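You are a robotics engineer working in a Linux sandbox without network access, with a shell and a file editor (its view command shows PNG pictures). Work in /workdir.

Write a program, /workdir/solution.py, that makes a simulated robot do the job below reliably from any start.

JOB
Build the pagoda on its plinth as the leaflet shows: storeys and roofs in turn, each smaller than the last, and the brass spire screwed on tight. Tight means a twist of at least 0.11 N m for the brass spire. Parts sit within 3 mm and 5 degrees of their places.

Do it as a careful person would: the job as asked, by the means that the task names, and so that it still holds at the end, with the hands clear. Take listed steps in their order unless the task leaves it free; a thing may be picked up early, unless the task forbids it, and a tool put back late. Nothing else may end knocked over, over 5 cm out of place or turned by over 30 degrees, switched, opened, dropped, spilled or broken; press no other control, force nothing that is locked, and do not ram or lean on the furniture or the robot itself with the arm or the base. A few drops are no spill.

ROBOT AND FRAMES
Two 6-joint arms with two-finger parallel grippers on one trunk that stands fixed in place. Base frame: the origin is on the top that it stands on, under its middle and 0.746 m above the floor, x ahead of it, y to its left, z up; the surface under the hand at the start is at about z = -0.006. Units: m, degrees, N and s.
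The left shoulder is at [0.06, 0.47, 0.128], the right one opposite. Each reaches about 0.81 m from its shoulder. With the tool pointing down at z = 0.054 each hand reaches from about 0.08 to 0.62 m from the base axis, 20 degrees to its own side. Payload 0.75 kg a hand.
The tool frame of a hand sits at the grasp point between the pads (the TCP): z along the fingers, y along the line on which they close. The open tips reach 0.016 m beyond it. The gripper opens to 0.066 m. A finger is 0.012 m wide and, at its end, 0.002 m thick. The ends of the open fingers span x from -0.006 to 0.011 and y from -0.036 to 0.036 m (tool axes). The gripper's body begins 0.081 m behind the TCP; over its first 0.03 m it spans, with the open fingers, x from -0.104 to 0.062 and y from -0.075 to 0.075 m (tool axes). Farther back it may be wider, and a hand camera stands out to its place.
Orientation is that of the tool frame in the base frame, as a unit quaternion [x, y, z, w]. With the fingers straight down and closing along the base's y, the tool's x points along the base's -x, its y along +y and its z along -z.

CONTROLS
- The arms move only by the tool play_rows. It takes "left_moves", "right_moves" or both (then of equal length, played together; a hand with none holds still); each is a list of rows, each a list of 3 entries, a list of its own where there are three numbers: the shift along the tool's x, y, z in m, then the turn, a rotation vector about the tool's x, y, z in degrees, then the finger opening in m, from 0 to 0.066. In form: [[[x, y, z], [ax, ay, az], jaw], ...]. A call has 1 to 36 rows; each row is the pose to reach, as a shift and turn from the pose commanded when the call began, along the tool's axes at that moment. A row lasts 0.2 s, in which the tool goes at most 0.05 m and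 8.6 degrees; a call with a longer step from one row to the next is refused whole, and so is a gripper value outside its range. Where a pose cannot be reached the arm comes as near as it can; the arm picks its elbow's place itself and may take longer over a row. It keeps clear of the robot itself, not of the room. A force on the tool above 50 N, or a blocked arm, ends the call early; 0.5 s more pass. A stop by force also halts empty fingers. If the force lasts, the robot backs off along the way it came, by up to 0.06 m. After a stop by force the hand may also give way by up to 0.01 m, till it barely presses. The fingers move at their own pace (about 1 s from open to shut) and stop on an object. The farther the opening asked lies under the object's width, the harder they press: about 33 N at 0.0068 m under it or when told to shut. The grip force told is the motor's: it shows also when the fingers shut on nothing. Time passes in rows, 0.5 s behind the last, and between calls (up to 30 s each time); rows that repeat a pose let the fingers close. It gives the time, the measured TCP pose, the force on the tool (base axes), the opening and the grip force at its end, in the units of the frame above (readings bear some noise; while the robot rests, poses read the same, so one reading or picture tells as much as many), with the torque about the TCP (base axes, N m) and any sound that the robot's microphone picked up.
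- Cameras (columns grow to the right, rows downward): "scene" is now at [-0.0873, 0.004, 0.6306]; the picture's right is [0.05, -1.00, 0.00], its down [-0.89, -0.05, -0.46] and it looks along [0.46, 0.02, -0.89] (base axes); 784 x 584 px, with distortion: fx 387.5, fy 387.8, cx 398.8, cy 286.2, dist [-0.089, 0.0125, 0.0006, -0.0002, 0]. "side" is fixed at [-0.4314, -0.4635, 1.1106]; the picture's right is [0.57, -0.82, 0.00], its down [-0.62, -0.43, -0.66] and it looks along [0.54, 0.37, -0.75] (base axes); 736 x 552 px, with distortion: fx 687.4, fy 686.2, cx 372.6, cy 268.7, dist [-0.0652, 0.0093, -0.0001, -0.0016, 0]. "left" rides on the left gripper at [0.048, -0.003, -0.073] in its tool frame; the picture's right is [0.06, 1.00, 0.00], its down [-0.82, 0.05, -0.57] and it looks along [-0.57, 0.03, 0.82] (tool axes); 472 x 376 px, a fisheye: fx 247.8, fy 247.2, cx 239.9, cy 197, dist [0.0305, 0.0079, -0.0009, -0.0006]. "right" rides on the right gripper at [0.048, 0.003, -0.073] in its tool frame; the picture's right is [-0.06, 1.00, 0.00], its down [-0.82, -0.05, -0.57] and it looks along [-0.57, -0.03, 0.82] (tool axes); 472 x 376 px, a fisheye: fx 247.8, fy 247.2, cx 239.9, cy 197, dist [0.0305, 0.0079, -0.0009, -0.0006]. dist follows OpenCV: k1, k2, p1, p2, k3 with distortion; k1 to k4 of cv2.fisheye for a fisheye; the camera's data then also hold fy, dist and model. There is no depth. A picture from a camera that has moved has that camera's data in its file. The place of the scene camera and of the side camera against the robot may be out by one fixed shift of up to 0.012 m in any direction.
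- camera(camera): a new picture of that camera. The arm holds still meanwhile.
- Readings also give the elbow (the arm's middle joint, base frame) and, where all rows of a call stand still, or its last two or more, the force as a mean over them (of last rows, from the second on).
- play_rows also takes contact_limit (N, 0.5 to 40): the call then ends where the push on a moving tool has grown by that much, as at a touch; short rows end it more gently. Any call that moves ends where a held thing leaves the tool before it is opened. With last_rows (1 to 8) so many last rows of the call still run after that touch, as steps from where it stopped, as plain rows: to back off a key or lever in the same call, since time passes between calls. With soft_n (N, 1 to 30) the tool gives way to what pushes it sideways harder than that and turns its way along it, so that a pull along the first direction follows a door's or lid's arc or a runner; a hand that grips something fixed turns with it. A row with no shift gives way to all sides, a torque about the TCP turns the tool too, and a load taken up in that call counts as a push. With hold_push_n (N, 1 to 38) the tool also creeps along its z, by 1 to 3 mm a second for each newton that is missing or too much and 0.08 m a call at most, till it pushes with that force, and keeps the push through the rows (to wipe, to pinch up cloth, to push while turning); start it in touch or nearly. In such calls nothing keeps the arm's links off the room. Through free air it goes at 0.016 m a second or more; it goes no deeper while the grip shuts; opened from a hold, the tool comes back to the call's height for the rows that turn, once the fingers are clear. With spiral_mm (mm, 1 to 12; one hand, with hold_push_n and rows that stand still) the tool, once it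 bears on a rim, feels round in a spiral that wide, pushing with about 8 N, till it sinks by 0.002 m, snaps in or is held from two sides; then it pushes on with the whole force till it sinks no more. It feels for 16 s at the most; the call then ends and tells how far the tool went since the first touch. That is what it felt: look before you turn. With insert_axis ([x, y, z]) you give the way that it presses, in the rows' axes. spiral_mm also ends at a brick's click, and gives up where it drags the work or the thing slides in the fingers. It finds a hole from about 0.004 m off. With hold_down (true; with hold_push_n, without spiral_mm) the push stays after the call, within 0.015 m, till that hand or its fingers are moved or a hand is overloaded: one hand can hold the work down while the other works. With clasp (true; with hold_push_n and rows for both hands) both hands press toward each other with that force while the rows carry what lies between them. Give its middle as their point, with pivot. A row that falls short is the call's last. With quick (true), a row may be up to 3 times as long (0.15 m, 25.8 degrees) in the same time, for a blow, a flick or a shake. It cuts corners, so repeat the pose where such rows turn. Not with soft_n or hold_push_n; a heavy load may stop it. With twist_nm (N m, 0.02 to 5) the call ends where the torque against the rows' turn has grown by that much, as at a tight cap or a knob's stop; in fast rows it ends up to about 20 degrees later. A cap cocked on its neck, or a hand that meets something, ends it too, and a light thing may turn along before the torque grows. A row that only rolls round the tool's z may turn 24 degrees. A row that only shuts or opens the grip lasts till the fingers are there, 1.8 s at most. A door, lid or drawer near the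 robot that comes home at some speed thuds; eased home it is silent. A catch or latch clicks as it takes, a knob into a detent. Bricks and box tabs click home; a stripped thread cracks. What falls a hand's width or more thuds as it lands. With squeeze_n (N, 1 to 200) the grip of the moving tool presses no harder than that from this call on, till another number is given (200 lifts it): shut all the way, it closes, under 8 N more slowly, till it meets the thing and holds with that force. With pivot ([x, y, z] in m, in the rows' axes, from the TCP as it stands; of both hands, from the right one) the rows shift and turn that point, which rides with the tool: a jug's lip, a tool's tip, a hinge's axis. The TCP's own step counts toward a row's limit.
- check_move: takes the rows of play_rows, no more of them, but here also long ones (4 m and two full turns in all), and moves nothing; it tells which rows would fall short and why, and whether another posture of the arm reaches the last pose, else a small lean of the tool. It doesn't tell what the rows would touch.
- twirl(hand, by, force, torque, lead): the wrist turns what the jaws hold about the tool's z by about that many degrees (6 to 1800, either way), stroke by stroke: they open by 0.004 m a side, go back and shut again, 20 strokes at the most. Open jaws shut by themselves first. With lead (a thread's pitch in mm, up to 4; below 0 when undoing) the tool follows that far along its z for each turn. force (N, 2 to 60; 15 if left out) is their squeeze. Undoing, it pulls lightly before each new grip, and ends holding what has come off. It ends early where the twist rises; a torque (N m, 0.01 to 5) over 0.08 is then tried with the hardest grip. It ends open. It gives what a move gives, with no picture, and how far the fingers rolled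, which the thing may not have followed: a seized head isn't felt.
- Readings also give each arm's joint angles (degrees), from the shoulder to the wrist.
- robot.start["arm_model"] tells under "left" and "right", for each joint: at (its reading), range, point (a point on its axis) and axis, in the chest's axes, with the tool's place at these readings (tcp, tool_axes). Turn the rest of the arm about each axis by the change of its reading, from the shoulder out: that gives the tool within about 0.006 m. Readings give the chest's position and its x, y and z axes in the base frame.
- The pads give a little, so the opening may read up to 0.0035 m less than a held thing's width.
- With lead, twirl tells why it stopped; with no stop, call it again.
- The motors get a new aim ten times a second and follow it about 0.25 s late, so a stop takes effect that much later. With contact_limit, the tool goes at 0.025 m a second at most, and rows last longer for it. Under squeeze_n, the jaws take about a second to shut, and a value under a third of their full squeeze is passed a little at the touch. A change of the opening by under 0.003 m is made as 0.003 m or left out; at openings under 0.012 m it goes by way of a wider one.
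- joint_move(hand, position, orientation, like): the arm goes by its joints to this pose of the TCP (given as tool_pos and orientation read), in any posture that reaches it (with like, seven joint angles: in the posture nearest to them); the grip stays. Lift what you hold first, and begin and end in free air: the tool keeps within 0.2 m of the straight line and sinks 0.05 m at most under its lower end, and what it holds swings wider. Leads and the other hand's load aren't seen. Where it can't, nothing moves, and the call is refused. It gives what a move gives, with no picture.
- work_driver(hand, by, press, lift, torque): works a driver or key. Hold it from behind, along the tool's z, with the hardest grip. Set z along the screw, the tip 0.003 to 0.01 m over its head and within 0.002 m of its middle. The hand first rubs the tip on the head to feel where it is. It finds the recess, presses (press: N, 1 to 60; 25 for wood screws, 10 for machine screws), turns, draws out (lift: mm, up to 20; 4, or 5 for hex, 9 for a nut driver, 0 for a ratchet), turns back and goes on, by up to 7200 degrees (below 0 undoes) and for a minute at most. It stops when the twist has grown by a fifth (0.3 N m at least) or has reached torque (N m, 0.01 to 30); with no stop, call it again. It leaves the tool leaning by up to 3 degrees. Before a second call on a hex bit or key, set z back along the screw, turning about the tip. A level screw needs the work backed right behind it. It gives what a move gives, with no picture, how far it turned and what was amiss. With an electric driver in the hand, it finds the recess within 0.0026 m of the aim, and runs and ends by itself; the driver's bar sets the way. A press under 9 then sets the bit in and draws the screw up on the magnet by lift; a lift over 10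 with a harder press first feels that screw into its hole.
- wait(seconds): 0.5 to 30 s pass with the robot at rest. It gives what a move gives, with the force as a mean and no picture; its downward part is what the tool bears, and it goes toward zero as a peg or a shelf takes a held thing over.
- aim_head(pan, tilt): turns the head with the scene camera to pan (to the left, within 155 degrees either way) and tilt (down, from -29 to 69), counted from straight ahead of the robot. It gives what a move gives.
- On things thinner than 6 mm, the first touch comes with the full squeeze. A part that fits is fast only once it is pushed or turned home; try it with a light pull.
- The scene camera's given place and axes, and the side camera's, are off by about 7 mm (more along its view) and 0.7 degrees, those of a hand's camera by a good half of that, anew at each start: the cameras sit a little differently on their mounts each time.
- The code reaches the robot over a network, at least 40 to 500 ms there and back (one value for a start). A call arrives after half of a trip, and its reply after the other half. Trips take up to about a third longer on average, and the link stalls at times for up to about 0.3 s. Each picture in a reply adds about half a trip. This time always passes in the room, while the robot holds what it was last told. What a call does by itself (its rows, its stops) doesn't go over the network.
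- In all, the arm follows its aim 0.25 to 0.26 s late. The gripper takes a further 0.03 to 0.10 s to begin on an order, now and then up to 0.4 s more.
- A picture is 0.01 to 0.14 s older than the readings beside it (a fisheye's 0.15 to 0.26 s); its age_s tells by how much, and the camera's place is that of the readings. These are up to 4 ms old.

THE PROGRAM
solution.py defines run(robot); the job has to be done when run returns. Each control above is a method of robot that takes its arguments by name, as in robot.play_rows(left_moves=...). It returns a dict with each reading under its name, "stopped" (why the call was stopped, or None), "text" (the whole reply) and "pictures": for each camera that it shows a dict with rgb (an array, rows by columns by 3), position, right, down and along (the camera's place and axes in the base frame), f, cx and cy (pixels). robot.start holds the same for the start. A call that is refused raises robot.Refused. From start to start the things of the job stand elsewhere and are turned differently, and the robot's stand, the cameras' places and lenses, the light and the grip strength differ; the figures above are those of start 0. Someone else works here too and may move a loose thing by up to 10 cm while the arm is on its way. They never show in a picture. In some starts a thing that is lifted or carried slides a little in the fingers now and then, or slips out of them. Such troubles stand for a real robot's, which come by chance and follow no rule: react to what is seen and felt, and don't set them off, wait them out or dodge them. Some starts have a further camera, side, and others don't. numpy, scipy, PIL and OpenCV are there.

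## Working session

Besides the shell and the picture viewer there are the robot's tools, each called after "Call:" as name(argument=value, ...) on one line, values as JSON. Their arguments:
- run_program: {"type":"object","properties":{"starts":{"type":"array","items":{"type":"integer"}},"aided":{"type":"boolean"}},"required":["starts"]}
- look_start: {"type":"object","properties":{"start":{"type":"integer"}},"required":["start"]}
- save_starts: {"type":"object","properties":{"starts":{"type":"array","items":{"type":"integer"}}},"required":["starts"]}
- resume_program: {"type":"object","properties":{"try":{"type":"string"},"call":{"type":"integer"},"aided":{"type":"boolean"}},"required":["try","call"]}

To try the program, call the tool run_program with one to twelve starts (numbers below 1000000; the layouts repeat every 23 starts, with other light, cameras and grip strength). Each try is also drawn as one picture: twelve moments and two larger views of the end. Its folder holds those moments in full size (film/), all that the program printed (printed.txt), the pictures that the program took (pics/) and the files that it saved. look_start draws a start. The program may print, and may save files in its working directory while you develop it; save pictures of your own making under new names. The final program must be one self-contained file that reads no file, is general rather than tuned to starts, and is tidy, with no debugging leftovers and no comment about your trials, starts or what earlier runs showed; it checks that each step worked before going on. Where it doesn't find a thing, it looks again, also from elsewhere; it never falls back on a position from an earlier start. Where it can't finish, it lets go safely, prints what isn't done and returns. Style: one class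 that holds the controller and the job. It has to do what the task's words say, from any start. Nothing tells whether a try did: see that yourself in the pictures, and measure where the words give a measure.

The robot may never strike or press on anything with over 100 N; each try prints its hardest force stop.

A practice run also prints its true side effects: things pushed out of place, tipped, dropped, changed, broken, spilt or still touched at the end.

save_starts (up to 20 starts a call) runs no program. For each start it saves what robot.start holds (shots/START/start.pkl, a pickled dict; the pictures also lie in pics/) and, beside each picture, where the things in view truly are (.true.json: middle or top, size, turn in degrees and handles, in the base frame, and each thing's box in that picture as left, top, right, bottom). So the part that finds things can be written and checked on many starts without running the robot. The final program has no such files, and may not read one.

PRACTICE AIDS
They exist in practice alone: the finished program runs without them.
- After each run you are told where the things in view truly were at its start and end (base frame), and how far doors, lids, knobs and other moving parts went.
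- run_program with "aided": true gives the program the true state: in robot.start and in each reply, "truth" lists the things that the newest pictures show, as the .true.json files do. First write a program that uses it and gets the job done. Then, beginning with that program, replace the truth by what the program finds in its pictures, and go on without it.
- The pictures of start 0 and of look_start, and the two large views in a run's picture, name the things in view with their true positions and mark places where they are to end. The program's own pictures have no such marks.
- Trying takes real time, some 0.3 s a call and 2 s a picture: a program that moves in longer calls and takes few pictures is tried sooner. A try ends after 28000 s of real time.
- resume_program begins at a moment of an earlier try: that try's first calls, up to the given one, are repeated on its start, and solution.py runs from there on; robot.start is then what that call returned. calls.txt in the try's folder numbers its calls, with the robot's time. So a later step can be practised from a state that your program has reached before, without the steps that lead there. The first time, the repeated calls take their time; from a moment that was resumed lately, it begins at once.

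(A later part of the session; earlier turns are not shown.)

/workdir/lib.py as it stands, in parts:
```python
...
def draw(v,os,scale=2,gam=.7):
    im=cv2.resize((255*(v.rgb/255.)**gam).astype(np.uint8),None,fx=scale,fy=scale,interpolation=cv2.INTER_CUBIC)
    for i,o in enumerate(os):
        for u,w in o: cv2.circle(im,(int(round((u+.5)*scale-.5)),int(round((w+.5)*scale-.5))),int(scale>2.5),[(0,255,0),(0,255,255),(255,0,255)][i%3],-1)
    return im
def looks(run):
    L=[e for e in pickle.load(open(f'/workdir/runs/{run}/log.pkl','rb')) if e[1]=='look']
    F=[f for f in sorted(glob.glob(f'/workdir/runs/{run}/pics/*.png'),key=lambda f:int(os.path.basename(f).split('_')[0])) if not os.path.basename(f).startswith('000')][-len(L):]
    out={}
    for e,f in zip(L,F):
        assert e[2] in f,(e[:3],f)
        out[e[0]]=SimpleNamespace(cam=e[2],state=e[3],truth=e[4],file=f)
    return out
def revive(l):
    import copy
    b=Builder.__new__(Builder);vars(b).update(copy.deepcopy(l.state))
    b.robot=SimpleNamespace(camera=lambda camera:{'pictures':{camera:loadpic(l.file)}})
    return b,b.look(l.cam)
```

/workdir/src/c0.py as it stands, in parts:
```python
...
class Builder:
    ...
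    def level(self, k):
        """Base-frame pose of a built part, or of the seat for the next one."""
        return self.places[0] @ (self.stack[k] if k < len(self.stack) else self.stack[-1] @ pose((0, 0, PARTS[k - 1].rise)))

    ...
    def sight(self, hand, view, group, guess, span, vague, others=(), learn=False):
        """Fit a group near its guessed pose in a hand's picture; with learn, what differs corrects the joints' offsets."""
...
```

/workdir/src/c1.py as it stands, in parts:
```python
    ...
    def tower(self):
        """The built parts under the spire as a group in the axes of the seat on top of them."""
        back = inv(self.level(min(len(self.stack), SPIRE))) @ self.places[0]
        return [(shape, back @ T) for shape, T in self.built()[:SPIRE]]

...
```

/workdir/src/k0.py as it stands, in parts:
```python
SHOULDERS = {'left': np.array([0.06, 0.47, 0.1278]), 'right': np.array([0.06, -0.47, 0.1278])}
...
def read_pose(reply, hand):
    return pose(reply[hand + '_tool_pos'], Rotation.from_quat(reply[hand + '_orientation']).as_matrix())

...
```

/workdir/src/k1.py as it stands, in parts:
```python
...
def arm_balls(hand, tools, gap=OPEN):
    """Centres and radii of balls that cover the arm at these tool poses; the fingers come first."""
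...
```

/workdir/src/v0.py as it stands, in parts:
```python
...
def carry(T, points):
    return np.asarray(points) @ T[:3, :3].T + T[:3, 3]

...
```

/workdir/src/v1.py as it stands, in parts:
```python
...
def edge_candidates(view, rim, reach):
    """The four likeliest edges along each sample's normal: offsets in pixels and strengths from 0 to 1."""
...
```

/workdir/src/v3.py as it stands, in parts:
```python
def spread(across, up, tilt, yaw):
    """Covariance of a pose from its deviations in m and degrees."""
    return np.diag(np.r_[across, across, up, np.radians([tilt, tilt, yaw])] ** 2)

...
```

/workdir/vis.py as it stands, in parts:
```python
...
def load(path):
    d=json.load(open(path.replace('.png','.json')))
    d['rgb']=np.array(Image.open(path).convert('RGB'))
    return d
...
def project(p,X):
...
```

```bash
cd /workdir && cat mont.py; ls runs/026_start1/*.jpg; python3 - <<'E'
from PIL import Image
ims=[Image.open(f'/workdir/runs/026_start1/v{n}.jpg') for n in ('042l','045l')]
W=Image.new('RGB',(944*2,752));[W.paste(i,(944*k,0)) for k,i in enumerate(ims)];W.save('/workdir/pics/m.jpg')
E
```

```text
import sys
from PIL import Image, ImageDraw
def mont(files,out,cols=3,scale=1.0,crop=None):
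    ims=[Image.open(f).convert('RGB') for f in files]
    if crop: ims=[i.crop(crop) for i in ims]
    ims=[i.resize((int(i.width*scale),int(i.height*scale)),Image.LANCZOS) for i in ims]
    w=max(i.width for i in ims);h=max(i.height for i in ims)
    rows=(len(ims)+cols-1)//cols
    M=Image.new('RGB',(w*cols,h*rows))
    for k,i in enumerate(ims):
        ImageDraw.Draw(i).text((3,3),files[k].split('/')[-1],fill=(0,255,0))
        M.paste(i,((k%cols)*w,(k//cols)*h))
    M.save(out,quality=92)
if __name__=='__main__':
    mont(sys.argv[4:],sys.argv[1],int(sys.argv[2]),float(sys.argv[3]))
runs/026_start1/v004l.jpg
runs/026_start1/v006l.jpg
runs/026_start1/v010r.jpg
runs/026_start1/v012r.jpg
runs/026_start1/v014s.jpg
runs/026_start1/v015s.jpg
runs/026_start1/v017r.jpg
runs/026_start1/v020r.jpg
runs/026_start1/v024r.jpg
runs/026_start1/v027l.jpg
runs/026_start1/v029r.jpg
runs/026_start1/v030l.jpg
runs/026_start1/v033l.jpg
runs/026_start1/v037l.jpg
runs/026_start1/v039l.jpg
runs/026_start1/v042l.jpg
runs/026_start1/v045l.jpg
runs/026_start1/v050l.jpg
```

View /workdir/pics/m.jpg

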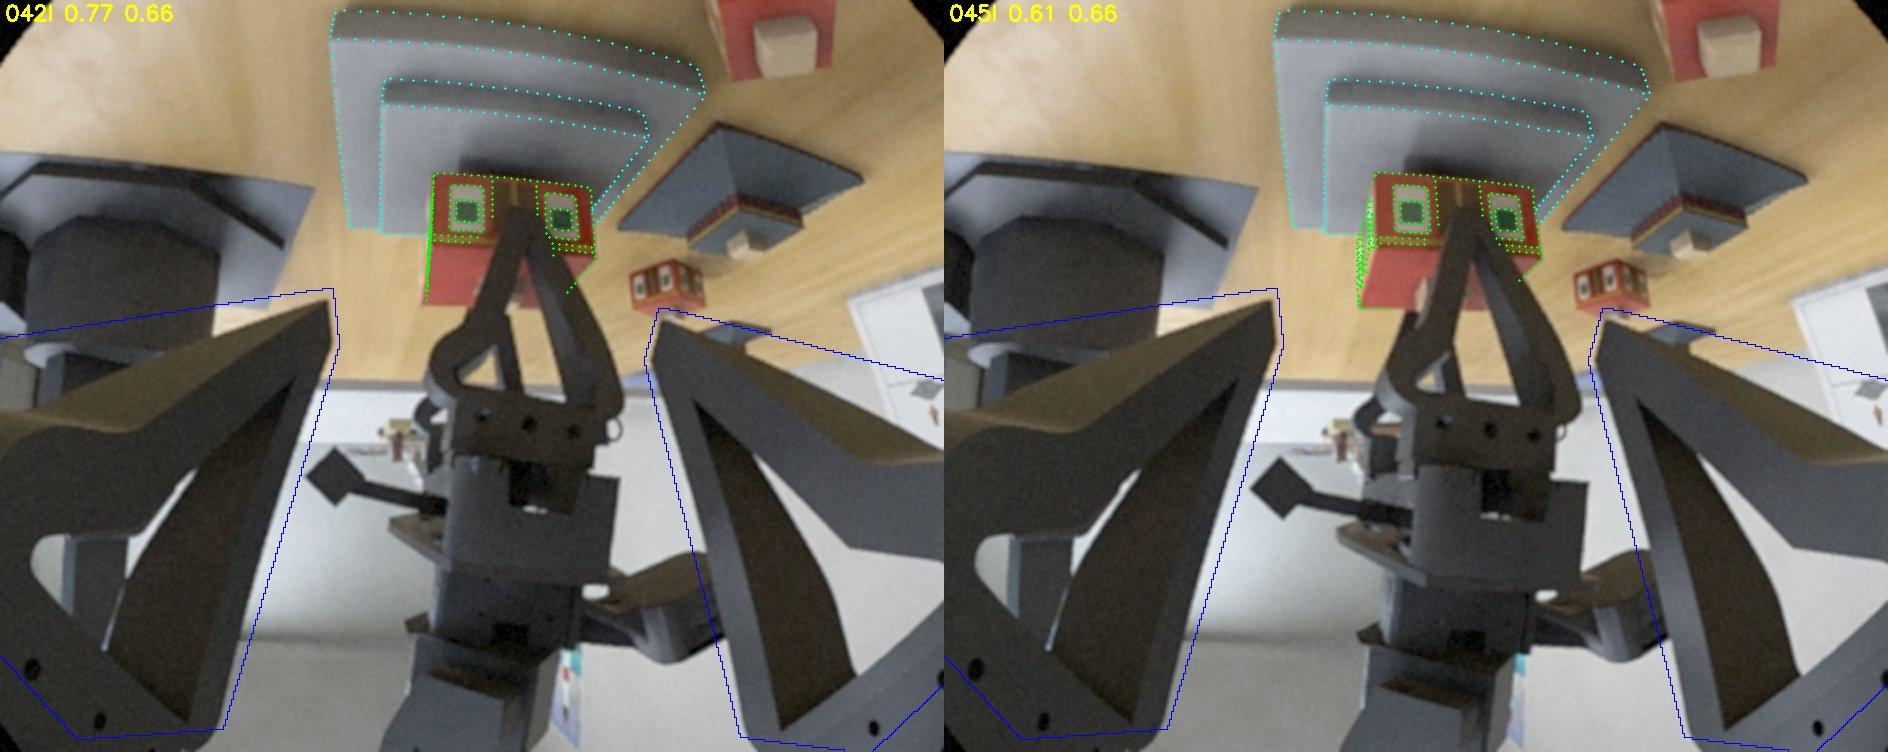

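```bash
cd /workdir && cut -c1-125 runs/026_start4/printed.txt | head -75; cat > t14.py <<'E'
from lib import *
def seg(h,T):
    c,r=arm_balls(h,T);w=c[15];e=c[21]
    return np.vstack([np.linspace(T[:3,3],w,21),np.linspace(w,e,31)])
for run in ('026_start1','026_start4'):
    L=pickle.load(open(f'runs/{run}/log.pkl','rb'));best=(9,)
    for e in L:
        if e[1]=='look' or 'left_tool_pos' not in e[3]: continue
        r=e[3];A,B=[arm_balls(h,read_pose(r,h),r[h+'_finger_gap']) for h in SHOULDERS]
        D=np.linalg.norm(A[0][:,None]-B[0],axis=-1)-A[1][:,None]-B[1]
        a,b=[seg(h,read_pose(r,h)) for h in SHOULDERS];S=np.linalg.norm(a[:,None]-b,axis=-1)
        x=(round(D.min(),3),np.unravel_index(D.argmin(),D.shape),round(S.min(),3),np.unravel_index(S.argmin(),S.shape))
        if any('out of reach' in k for k in r): print(run,e[0],*[np.array(i) for i in x])
        else: best=min(best,x)
    print('free',best)
E
python3 t14.py
```

```text
15 survey [0, 1, 2, 3, 4, 5, 6, 7, 8, 9] [116. 179.  -6.] [0.116, 0.177, 0.011] 134.0
15 pick right 1 pitch 36 [  24.   32.   92.   43.   58. -104.] t 14.1
17  locate right 1 moved 4.0 0.89 trim [ 1.2 -0.5  0.1 -3.4 -1.4 -1.2]
20  locate right 1 moved 0.7 0.89 trim 
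27  tower left 0.40 [-1.6  1.1 -1.9  0.3  0.1  0.9] [ 0.2 -0.7 -0.6  3.1  1.3  2.1]
31  offset 0.72 0.48 [-4.5  6.8 35.7  0.   0.3  0.6] true [ 7.7  5.1 33.  -0. ] tilt 1 [0.2, -7.6, -1.6]
34  offset 0.67 0.39 [-0.5  0.3 14.7 -0.2 -0.2 -0.7] true [ 1.4  1.4 11.  -0. ] tilt 0 [-1.1, 1.7, 0.3]
39  lower True [-0.1, -4.3, 4.7]
40  offset 0.68 0.38 [ 1.9 -1.8  2.9 -0.2 -0.7 -1.1] true [ 0.  0.  0. -0.] tilt 1 [-0.1, -4.3, 4.7]
43  placed true [ 0.  0.  0. -0.] tilt 0
48 survey [0, 2, 3, 4, 5, 6, 7, 8, 9] [116. 179.  -6.] [0.117, 0.177, 0.011] 134.0
48 pick left 2 pitch 10 [ 11.  14. 113.  -2.  44.   9.] t 76.7
50  locate left 2 moved 7.0 0.72 trim [-0.7 -0.3 -0.7  3.5  1.5  2.7]
56  locate left 2 moved 0.3 0.74 trim 
63  tower right 0.73 [-0.9 -2.6  1.   0.1  0.1  0.4] [ 1.6 -0.3 -0.1 -3.4 -1.8 -0.9]
67  offset 0.63 0.72 [-1.2 -4.8 38.7  0.3 -0.  -1.3] true [ 4.3 -1.3 38.  -1. ] tilt 0 [0.2, -1.0, -0.6]
74  offset 0.60 0.70 [ 1.1 -0.6 14.5  1.2  0.   0.3] true [ 0.7  0.7 13.  -0. ] tilt 0 [0.6, 0.5, 1.3]
77  offset 0.62 0.67 [ 0.1  0.6 14.2  0.1 -0.1 -0.5] true [-1.4 -0.  12.  -1. ] tilt 1 [0.0, -0.5, 0.4]
83  lower True [-0.1, 0.7, 11.4]
84  offset 0.64 0.62 [-1.3  0.2  0.5  0.1 -0.3 -0.7] true [-0. -0. -1. -0.] tilt 0 [-0.1, 0.7, 11.4]
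87  placed true [ 0.7 -0.7  0.  -0. ] tilt 0
91 survey [0, 3, 4, 5, 6, 7, 8, 9] [117. 178.  -6.] [0.116, 0.177, 0.011] 134.0
91 pick left 3 pitch 10 [ 10. -22. 156.  -7.  38.  32.] t 146.4
93  locate left 3 moved 3.0 0.71 trim [-0.9 -0.3 -0.8  3.6  1.6  2.8]
96  locate left 3 moved 1.0 0.80 trim 
103  tower right 0.65 [-0.9 -1.6  0.3  0.2 -0.2  0.3] [ 1.6 -0.1 -0.3 -3.5 -1.6 -0.9]
106  offset 0.76 0.66 [ 1.2 -0.6 35.6  0.6  0.3 -0.8] true [ 2.8  0.  34.  -2. ] tilt 1 [-0.8, 2.9, -1.4]
109  offset 0.76 0.62 [-0.1 -0.5 14.5  0.1 -0.1 -0.3] true [ 1.4  0.  13.  -1. ] tilt 0 [0.2, -0.2, 0.4]
115  lower True [-0.6, 2.3, 11.8]
116  offset 0.75 0.58 [-1.  -1.1  0.9 -0.3  0.1 -0.3] true [0. 0. 0. 0.] tilt 0 [-0.6, 2.3, 11.8]
119  placed true [0. 0. 0. 0.] tilt 0
123 survey [0, 4, 5, 6, 7, 8, 9] [117. 178.  -6.] [0.117, 0.177, 0.011] 134.0
123 pick left 4 pitch 20 [-46.  30.  87. -20.  52.  63.] t 195.1
125  locate left 4 moved 2.8 0.76 trim [-1.1 -0.  -0.9  3.6  1.6  2.7]
130  locate left 4 moved 0.7 0.72 trim 
137  tower right 0.69 [-0.5 -2.5  0.6  0.3 -0.2  0.2] [ 1.6  0.  -0.4 -3.4 -1.6 -1. ]
140  offset 0.52 0.66 [ 2.6 -3.2 35.3  0.7 -0.1 -1.1] true [ 3.  -4.1 33.  -1. ] tilt 1 [0.5, -3.4, 0.8]
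145  offset 0.53 0.71 [ 0.1  1.3 14.4  0.  -0.2 -0.9] true [-0.7  0.7 13.  -1. ] tilt 0 [0.0, -0.3, 1.3]
149  offset 0.55 0.71 [-0.1  0.4 15.   0.3  0.5 -0.2] true [ 0.  0. 13. -0.] tilt 0 [0.0, -0.4, 1.1]
155  lower True [-0.8, 1.8, 10.3]
156  offset 0.52 0.66 [0.2 0.  0.3 0.3 0.6 0.6] true [ 0. -0.  0. -0.] tilt 1 [-0.8, 1.8, 10.3]
159  placed true [-0.7 -0.7  0.  -0. ] tilt 0
163 survey [0, 5, 6, 7, 8, 9] [117. 178.  -6.] [0.117, 0.177, 0.011] 134.0
163 pick right 5 pitch 10 [ 36.   8. 122.  12.  44. -61.] t 260.3
165  locate right 5 moved 5.2 0.78 trim [ 1.6 -0.1 -0.3 -3.3 -1.6 -1. ]
168  locate right 5 moved 0.7 0.83 trim 
172 put right [ 0.22 -0.03 -0.01]
178  lower True [0.5, -1.0, 13.3]
182 survey [0, 5, 6, 7, 8, 9] [117. 178.  -6.] [0.117, 0.177, 0.011] 134.0
182 pick left 5 pitch 10 [-70.  34.  80.  -4.  57.  23.] t 292.3
Trying again: the storey 3 is not where it was
186 survey [0, 5, 6, 7, 8, 9] [117. 178.  -6.] [0.117, 0.177, 0.011] 134.0
186 pick left 5 pitch 10 [-76.  27.  92.  -3.  51.  16.] t 303.9
188  locate left 5 moved 1.0 0.76 trim [-1.1 -0.1 -0.9  3.6  1.6  2.8]
192  locate left 5 moved 0.5 0.78 trim 
199  tower right 0.59 [-1.5 -3.4  0.9  0.3 -0.1  0. ] [ 1.7  0.1 -0.3 -3.3 -1.7 -1.2]
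Trying again: no free way for the left arm
200 put left [ 0.15 -0.1  -0.01]
Trying again: the left arm stopped short: out of reach
203 put left [ 0.15 -0.1  -0.01]
Trying again: the left arm stopped short: out of reach
206 put left [ 0.15 -0.1  -0.01]
Trying again: the left arm stopped short: out of reach
209 put left [ 0.15 -0.1  -0.01]
Trying again: the left arm stopped short: out of reach
212 put left [ 0.15 -0.1  -0.01]
Traceback (most recent call last):
  File "solution.py", line 1496, in run
    MAIN(b)
    ~~~~^^^
  File "solution.py", line 1501, in <lambda>
    VERBOSE=False;RESUME=None;MAIN=lambda b:b.build()
                                            ~~~~~~~^^
  File "solution.py", line 1392, in build
    self.recover()
026_start1 53 -0.001 [12 14] 0.078 [0 3]
026_start1 55 0.001 [6 3] 0.077 [0 3]
026_start1 58 -0.006 [7 3] 0.095 [0 1]
026_start1 59 -0.006 [7 3] 0.095 [0 1]
026_start1 60 -0.006 [7 3] 0.095 [0 1]
026_start1 61 -0.006 [7 3] 0.095 [0 1]
free (np.float64(-0.011), (np.int64(12), np.int64(9)), np.float64(0.084), (np.int64(0), np.int64(0)))
026_start4 201 0.012 [16  7] 0.11 [31  4]
026_start4 204 0.011 [18 12] 0.111 [32  5]
026_start4 207 0.005 [18 12] 0.116 [32  7]
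026_start4 210 0.005 [18 12] 0.114 [34  6]
026_start4 213 0.007 [18 12] 0.108 [36  5]
free (np.float64(0.001), (np.int64(18), np.int64(12)), np.float64(0.12), (np.int64(36), np.int64(6)))
```

```bash
cd /workdir && python3 mont.py pics/m.jpg 2 0.8 runs/026_start4/v027l.jpg runs/026_start4/v034l.jpg runs/026_start15/v025l.jpg runs/026_start15/v273l.jpg runs/026_start4/v184l.jpg runs/026_start15/v244r.jpg
```

```text
(no output)
```

View /workdir/pics/m.jpg

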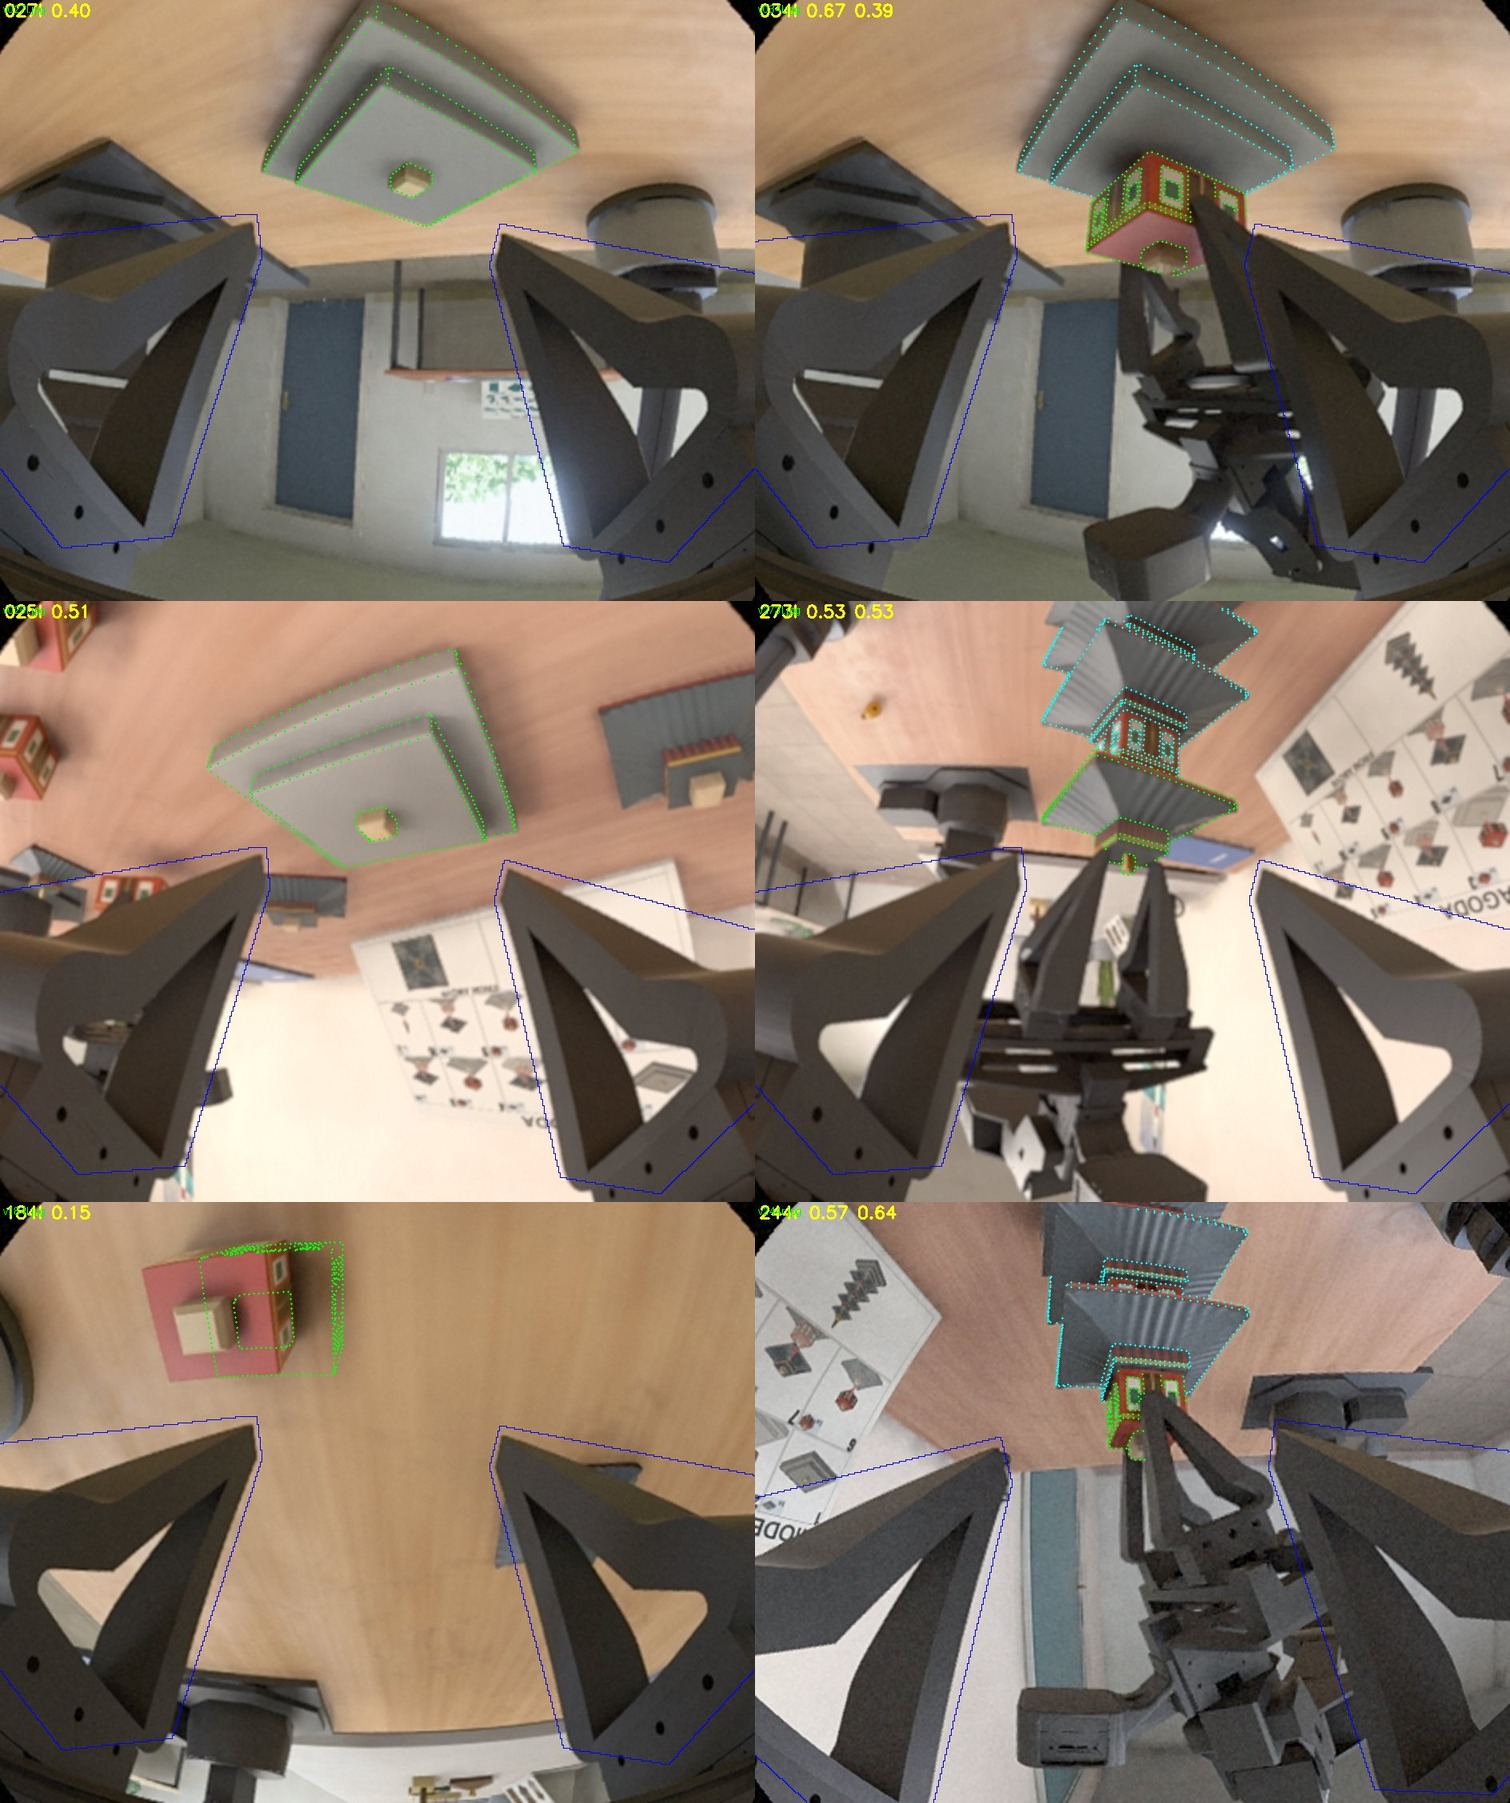

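```bash
cd /workdir && cat > t15.py <<'E'
from lib import *
ims=[]
for run,n,box in (('026_start4',27,(155,0,375,150)),('026_start15',25,(115,20,335,170)),('026_start1',27,(145,0,365,150))):
    l=looks(run)[n];ims.append(Image.open(l.file).crop(box).resize((880,600),Image.BICUBIC))
l=looks('026_start4')[27];b,v=revive(l)
f=b.sight('left',v,b.tower(),b.level(1),.035,spread(.004,.004,.6,1.5))
ims.append(Image.fromarray(draw(v,[project(v,carry(f.pose,f.rim.points))],4,1)).crop((620,0,1500,600)))
W=Image.new('RGB',(1760,1200));[W.paste(i,(880*(k%2),600*(k//2))) for k,i in enumerate(ims)];W.save('pics/m.jpg',quality=92)
off,st=edge_candidates(v,f.rim,3);ag=(st*np.exp(-.5*(off/.8)**2)).max(1)
for e in np.unique(f.rim.edge):
    m=f.rim.edge==e;print(e,m.sum(),(f.rim.points[m].mean(0)*1e3).round(),f.rim.stuff[:,m][:,0],'w %.1f'%f.rim.weight[m].sum(),'ag %.2f st %.2f off %.1f'%(ag[m].mean(),st[m,0].mean(),np.median(off[m,0])))
E
python3 t15.py
```

```text
0 23 [ 65.   3. -28.] [4 0] w 15.3 ag 0.07 st 0.57 off 2.2
3 23 [ -3. -65. -28.] [4 0] w 15.3 ag 0.17 st 0.42 off -0.9
4 4 [ 65.  65. -20.] [4 0] w 8.0 ag 0.25 st 0.72 off 1.4
6 4 [-65. -65. -20.] [0 4] w 8.0 ag 0.12 st 0.39 off -0.5
7 3 [ 65. -65. -18.] [4 4] w 0.9 ag 0.03 st 0.22 off -1.2
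8 24 [ 65.   0. -13.] [4 4] w 3.0 ag 0.18 st 0.65 off -1.2
9 4 [ 54.  65. -13.] [4 0] w 2.7 ag 0.41 st 0.74 off -0.9
10 24 [-65.  -0. -13.] [4 0] w 16.0 ag 0.68 st 0.73 off 0.1
11 24 [ -0. -65. -13.] [4 4] w 2.4 ag 0.24 st 0.69 off -1.2
12 24 [ 47.  -0. -13.] [4 4] w 2.4 ag 0.09 st 0.37 off -2.5
15 24 [ -0. -48. -13.] [4 4] w 2.4 ag 0.36 st 0.71 off -0.9
16 4 [47. 47. -6.] [4 4] w 2.9 ag 0.15 st 0.85 off -0.3
18 4 [-48. -48.  -6.] [4 4] w 1.2 ag 0.14 st 0.79 off 2.1
19 4 [ 47. -48.  -6.] [4 4] w 1.2 ag 0.15 st 0.24 off 0.9
20 24 [47. -0.  0.] [4 4] w 2.4 ag 0.17 st 0.83 off -1.6
21 24 [-0. 48.  0.] [4 0] w 16.0 ag 0.61 st 0.80 off 0.4
22 24 [-48.   0.   0.] [4 0] w 16.0 ag 0.48 st 0.71 off -0.7
23 24 [ -0. -48.   0.] [4 4] w 2.4 ag 0.40 st 0.94 off -1.1
24 5 [ 8. -0.  0.] [5 4] w 9.1 ag 0.33 st 0.65 off -0.8
27 5 [-0. -8.  0.] [5 4] w 9.1 ag 0.66 st 0.69 off -0.1
28 3 [8. 8. 4.] [5 4] w 6.7 ag 0.08 st 0.52 off -1.6
30 3 [-8. -8.  4.] [4 5] w 6.7 ag 0.63 st 0.64 off -0.1
36 1 [7. 7. 9.] [5 4] w 2.9 ag 0.72 st 0.74 off -0.2
38 1 [-7. -7.  9.] [4 5] w 2.9 ag 0.04 st 0.63 off -1.9
41 4 [-0.  6. 10.] [5 4] w 8.0 ag 0.48 st 0.74 off -0.7
42 3 [-6. -0. 10.] [5 4] w 6.7 ag 0.75 st 0.75 off 0.0
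```

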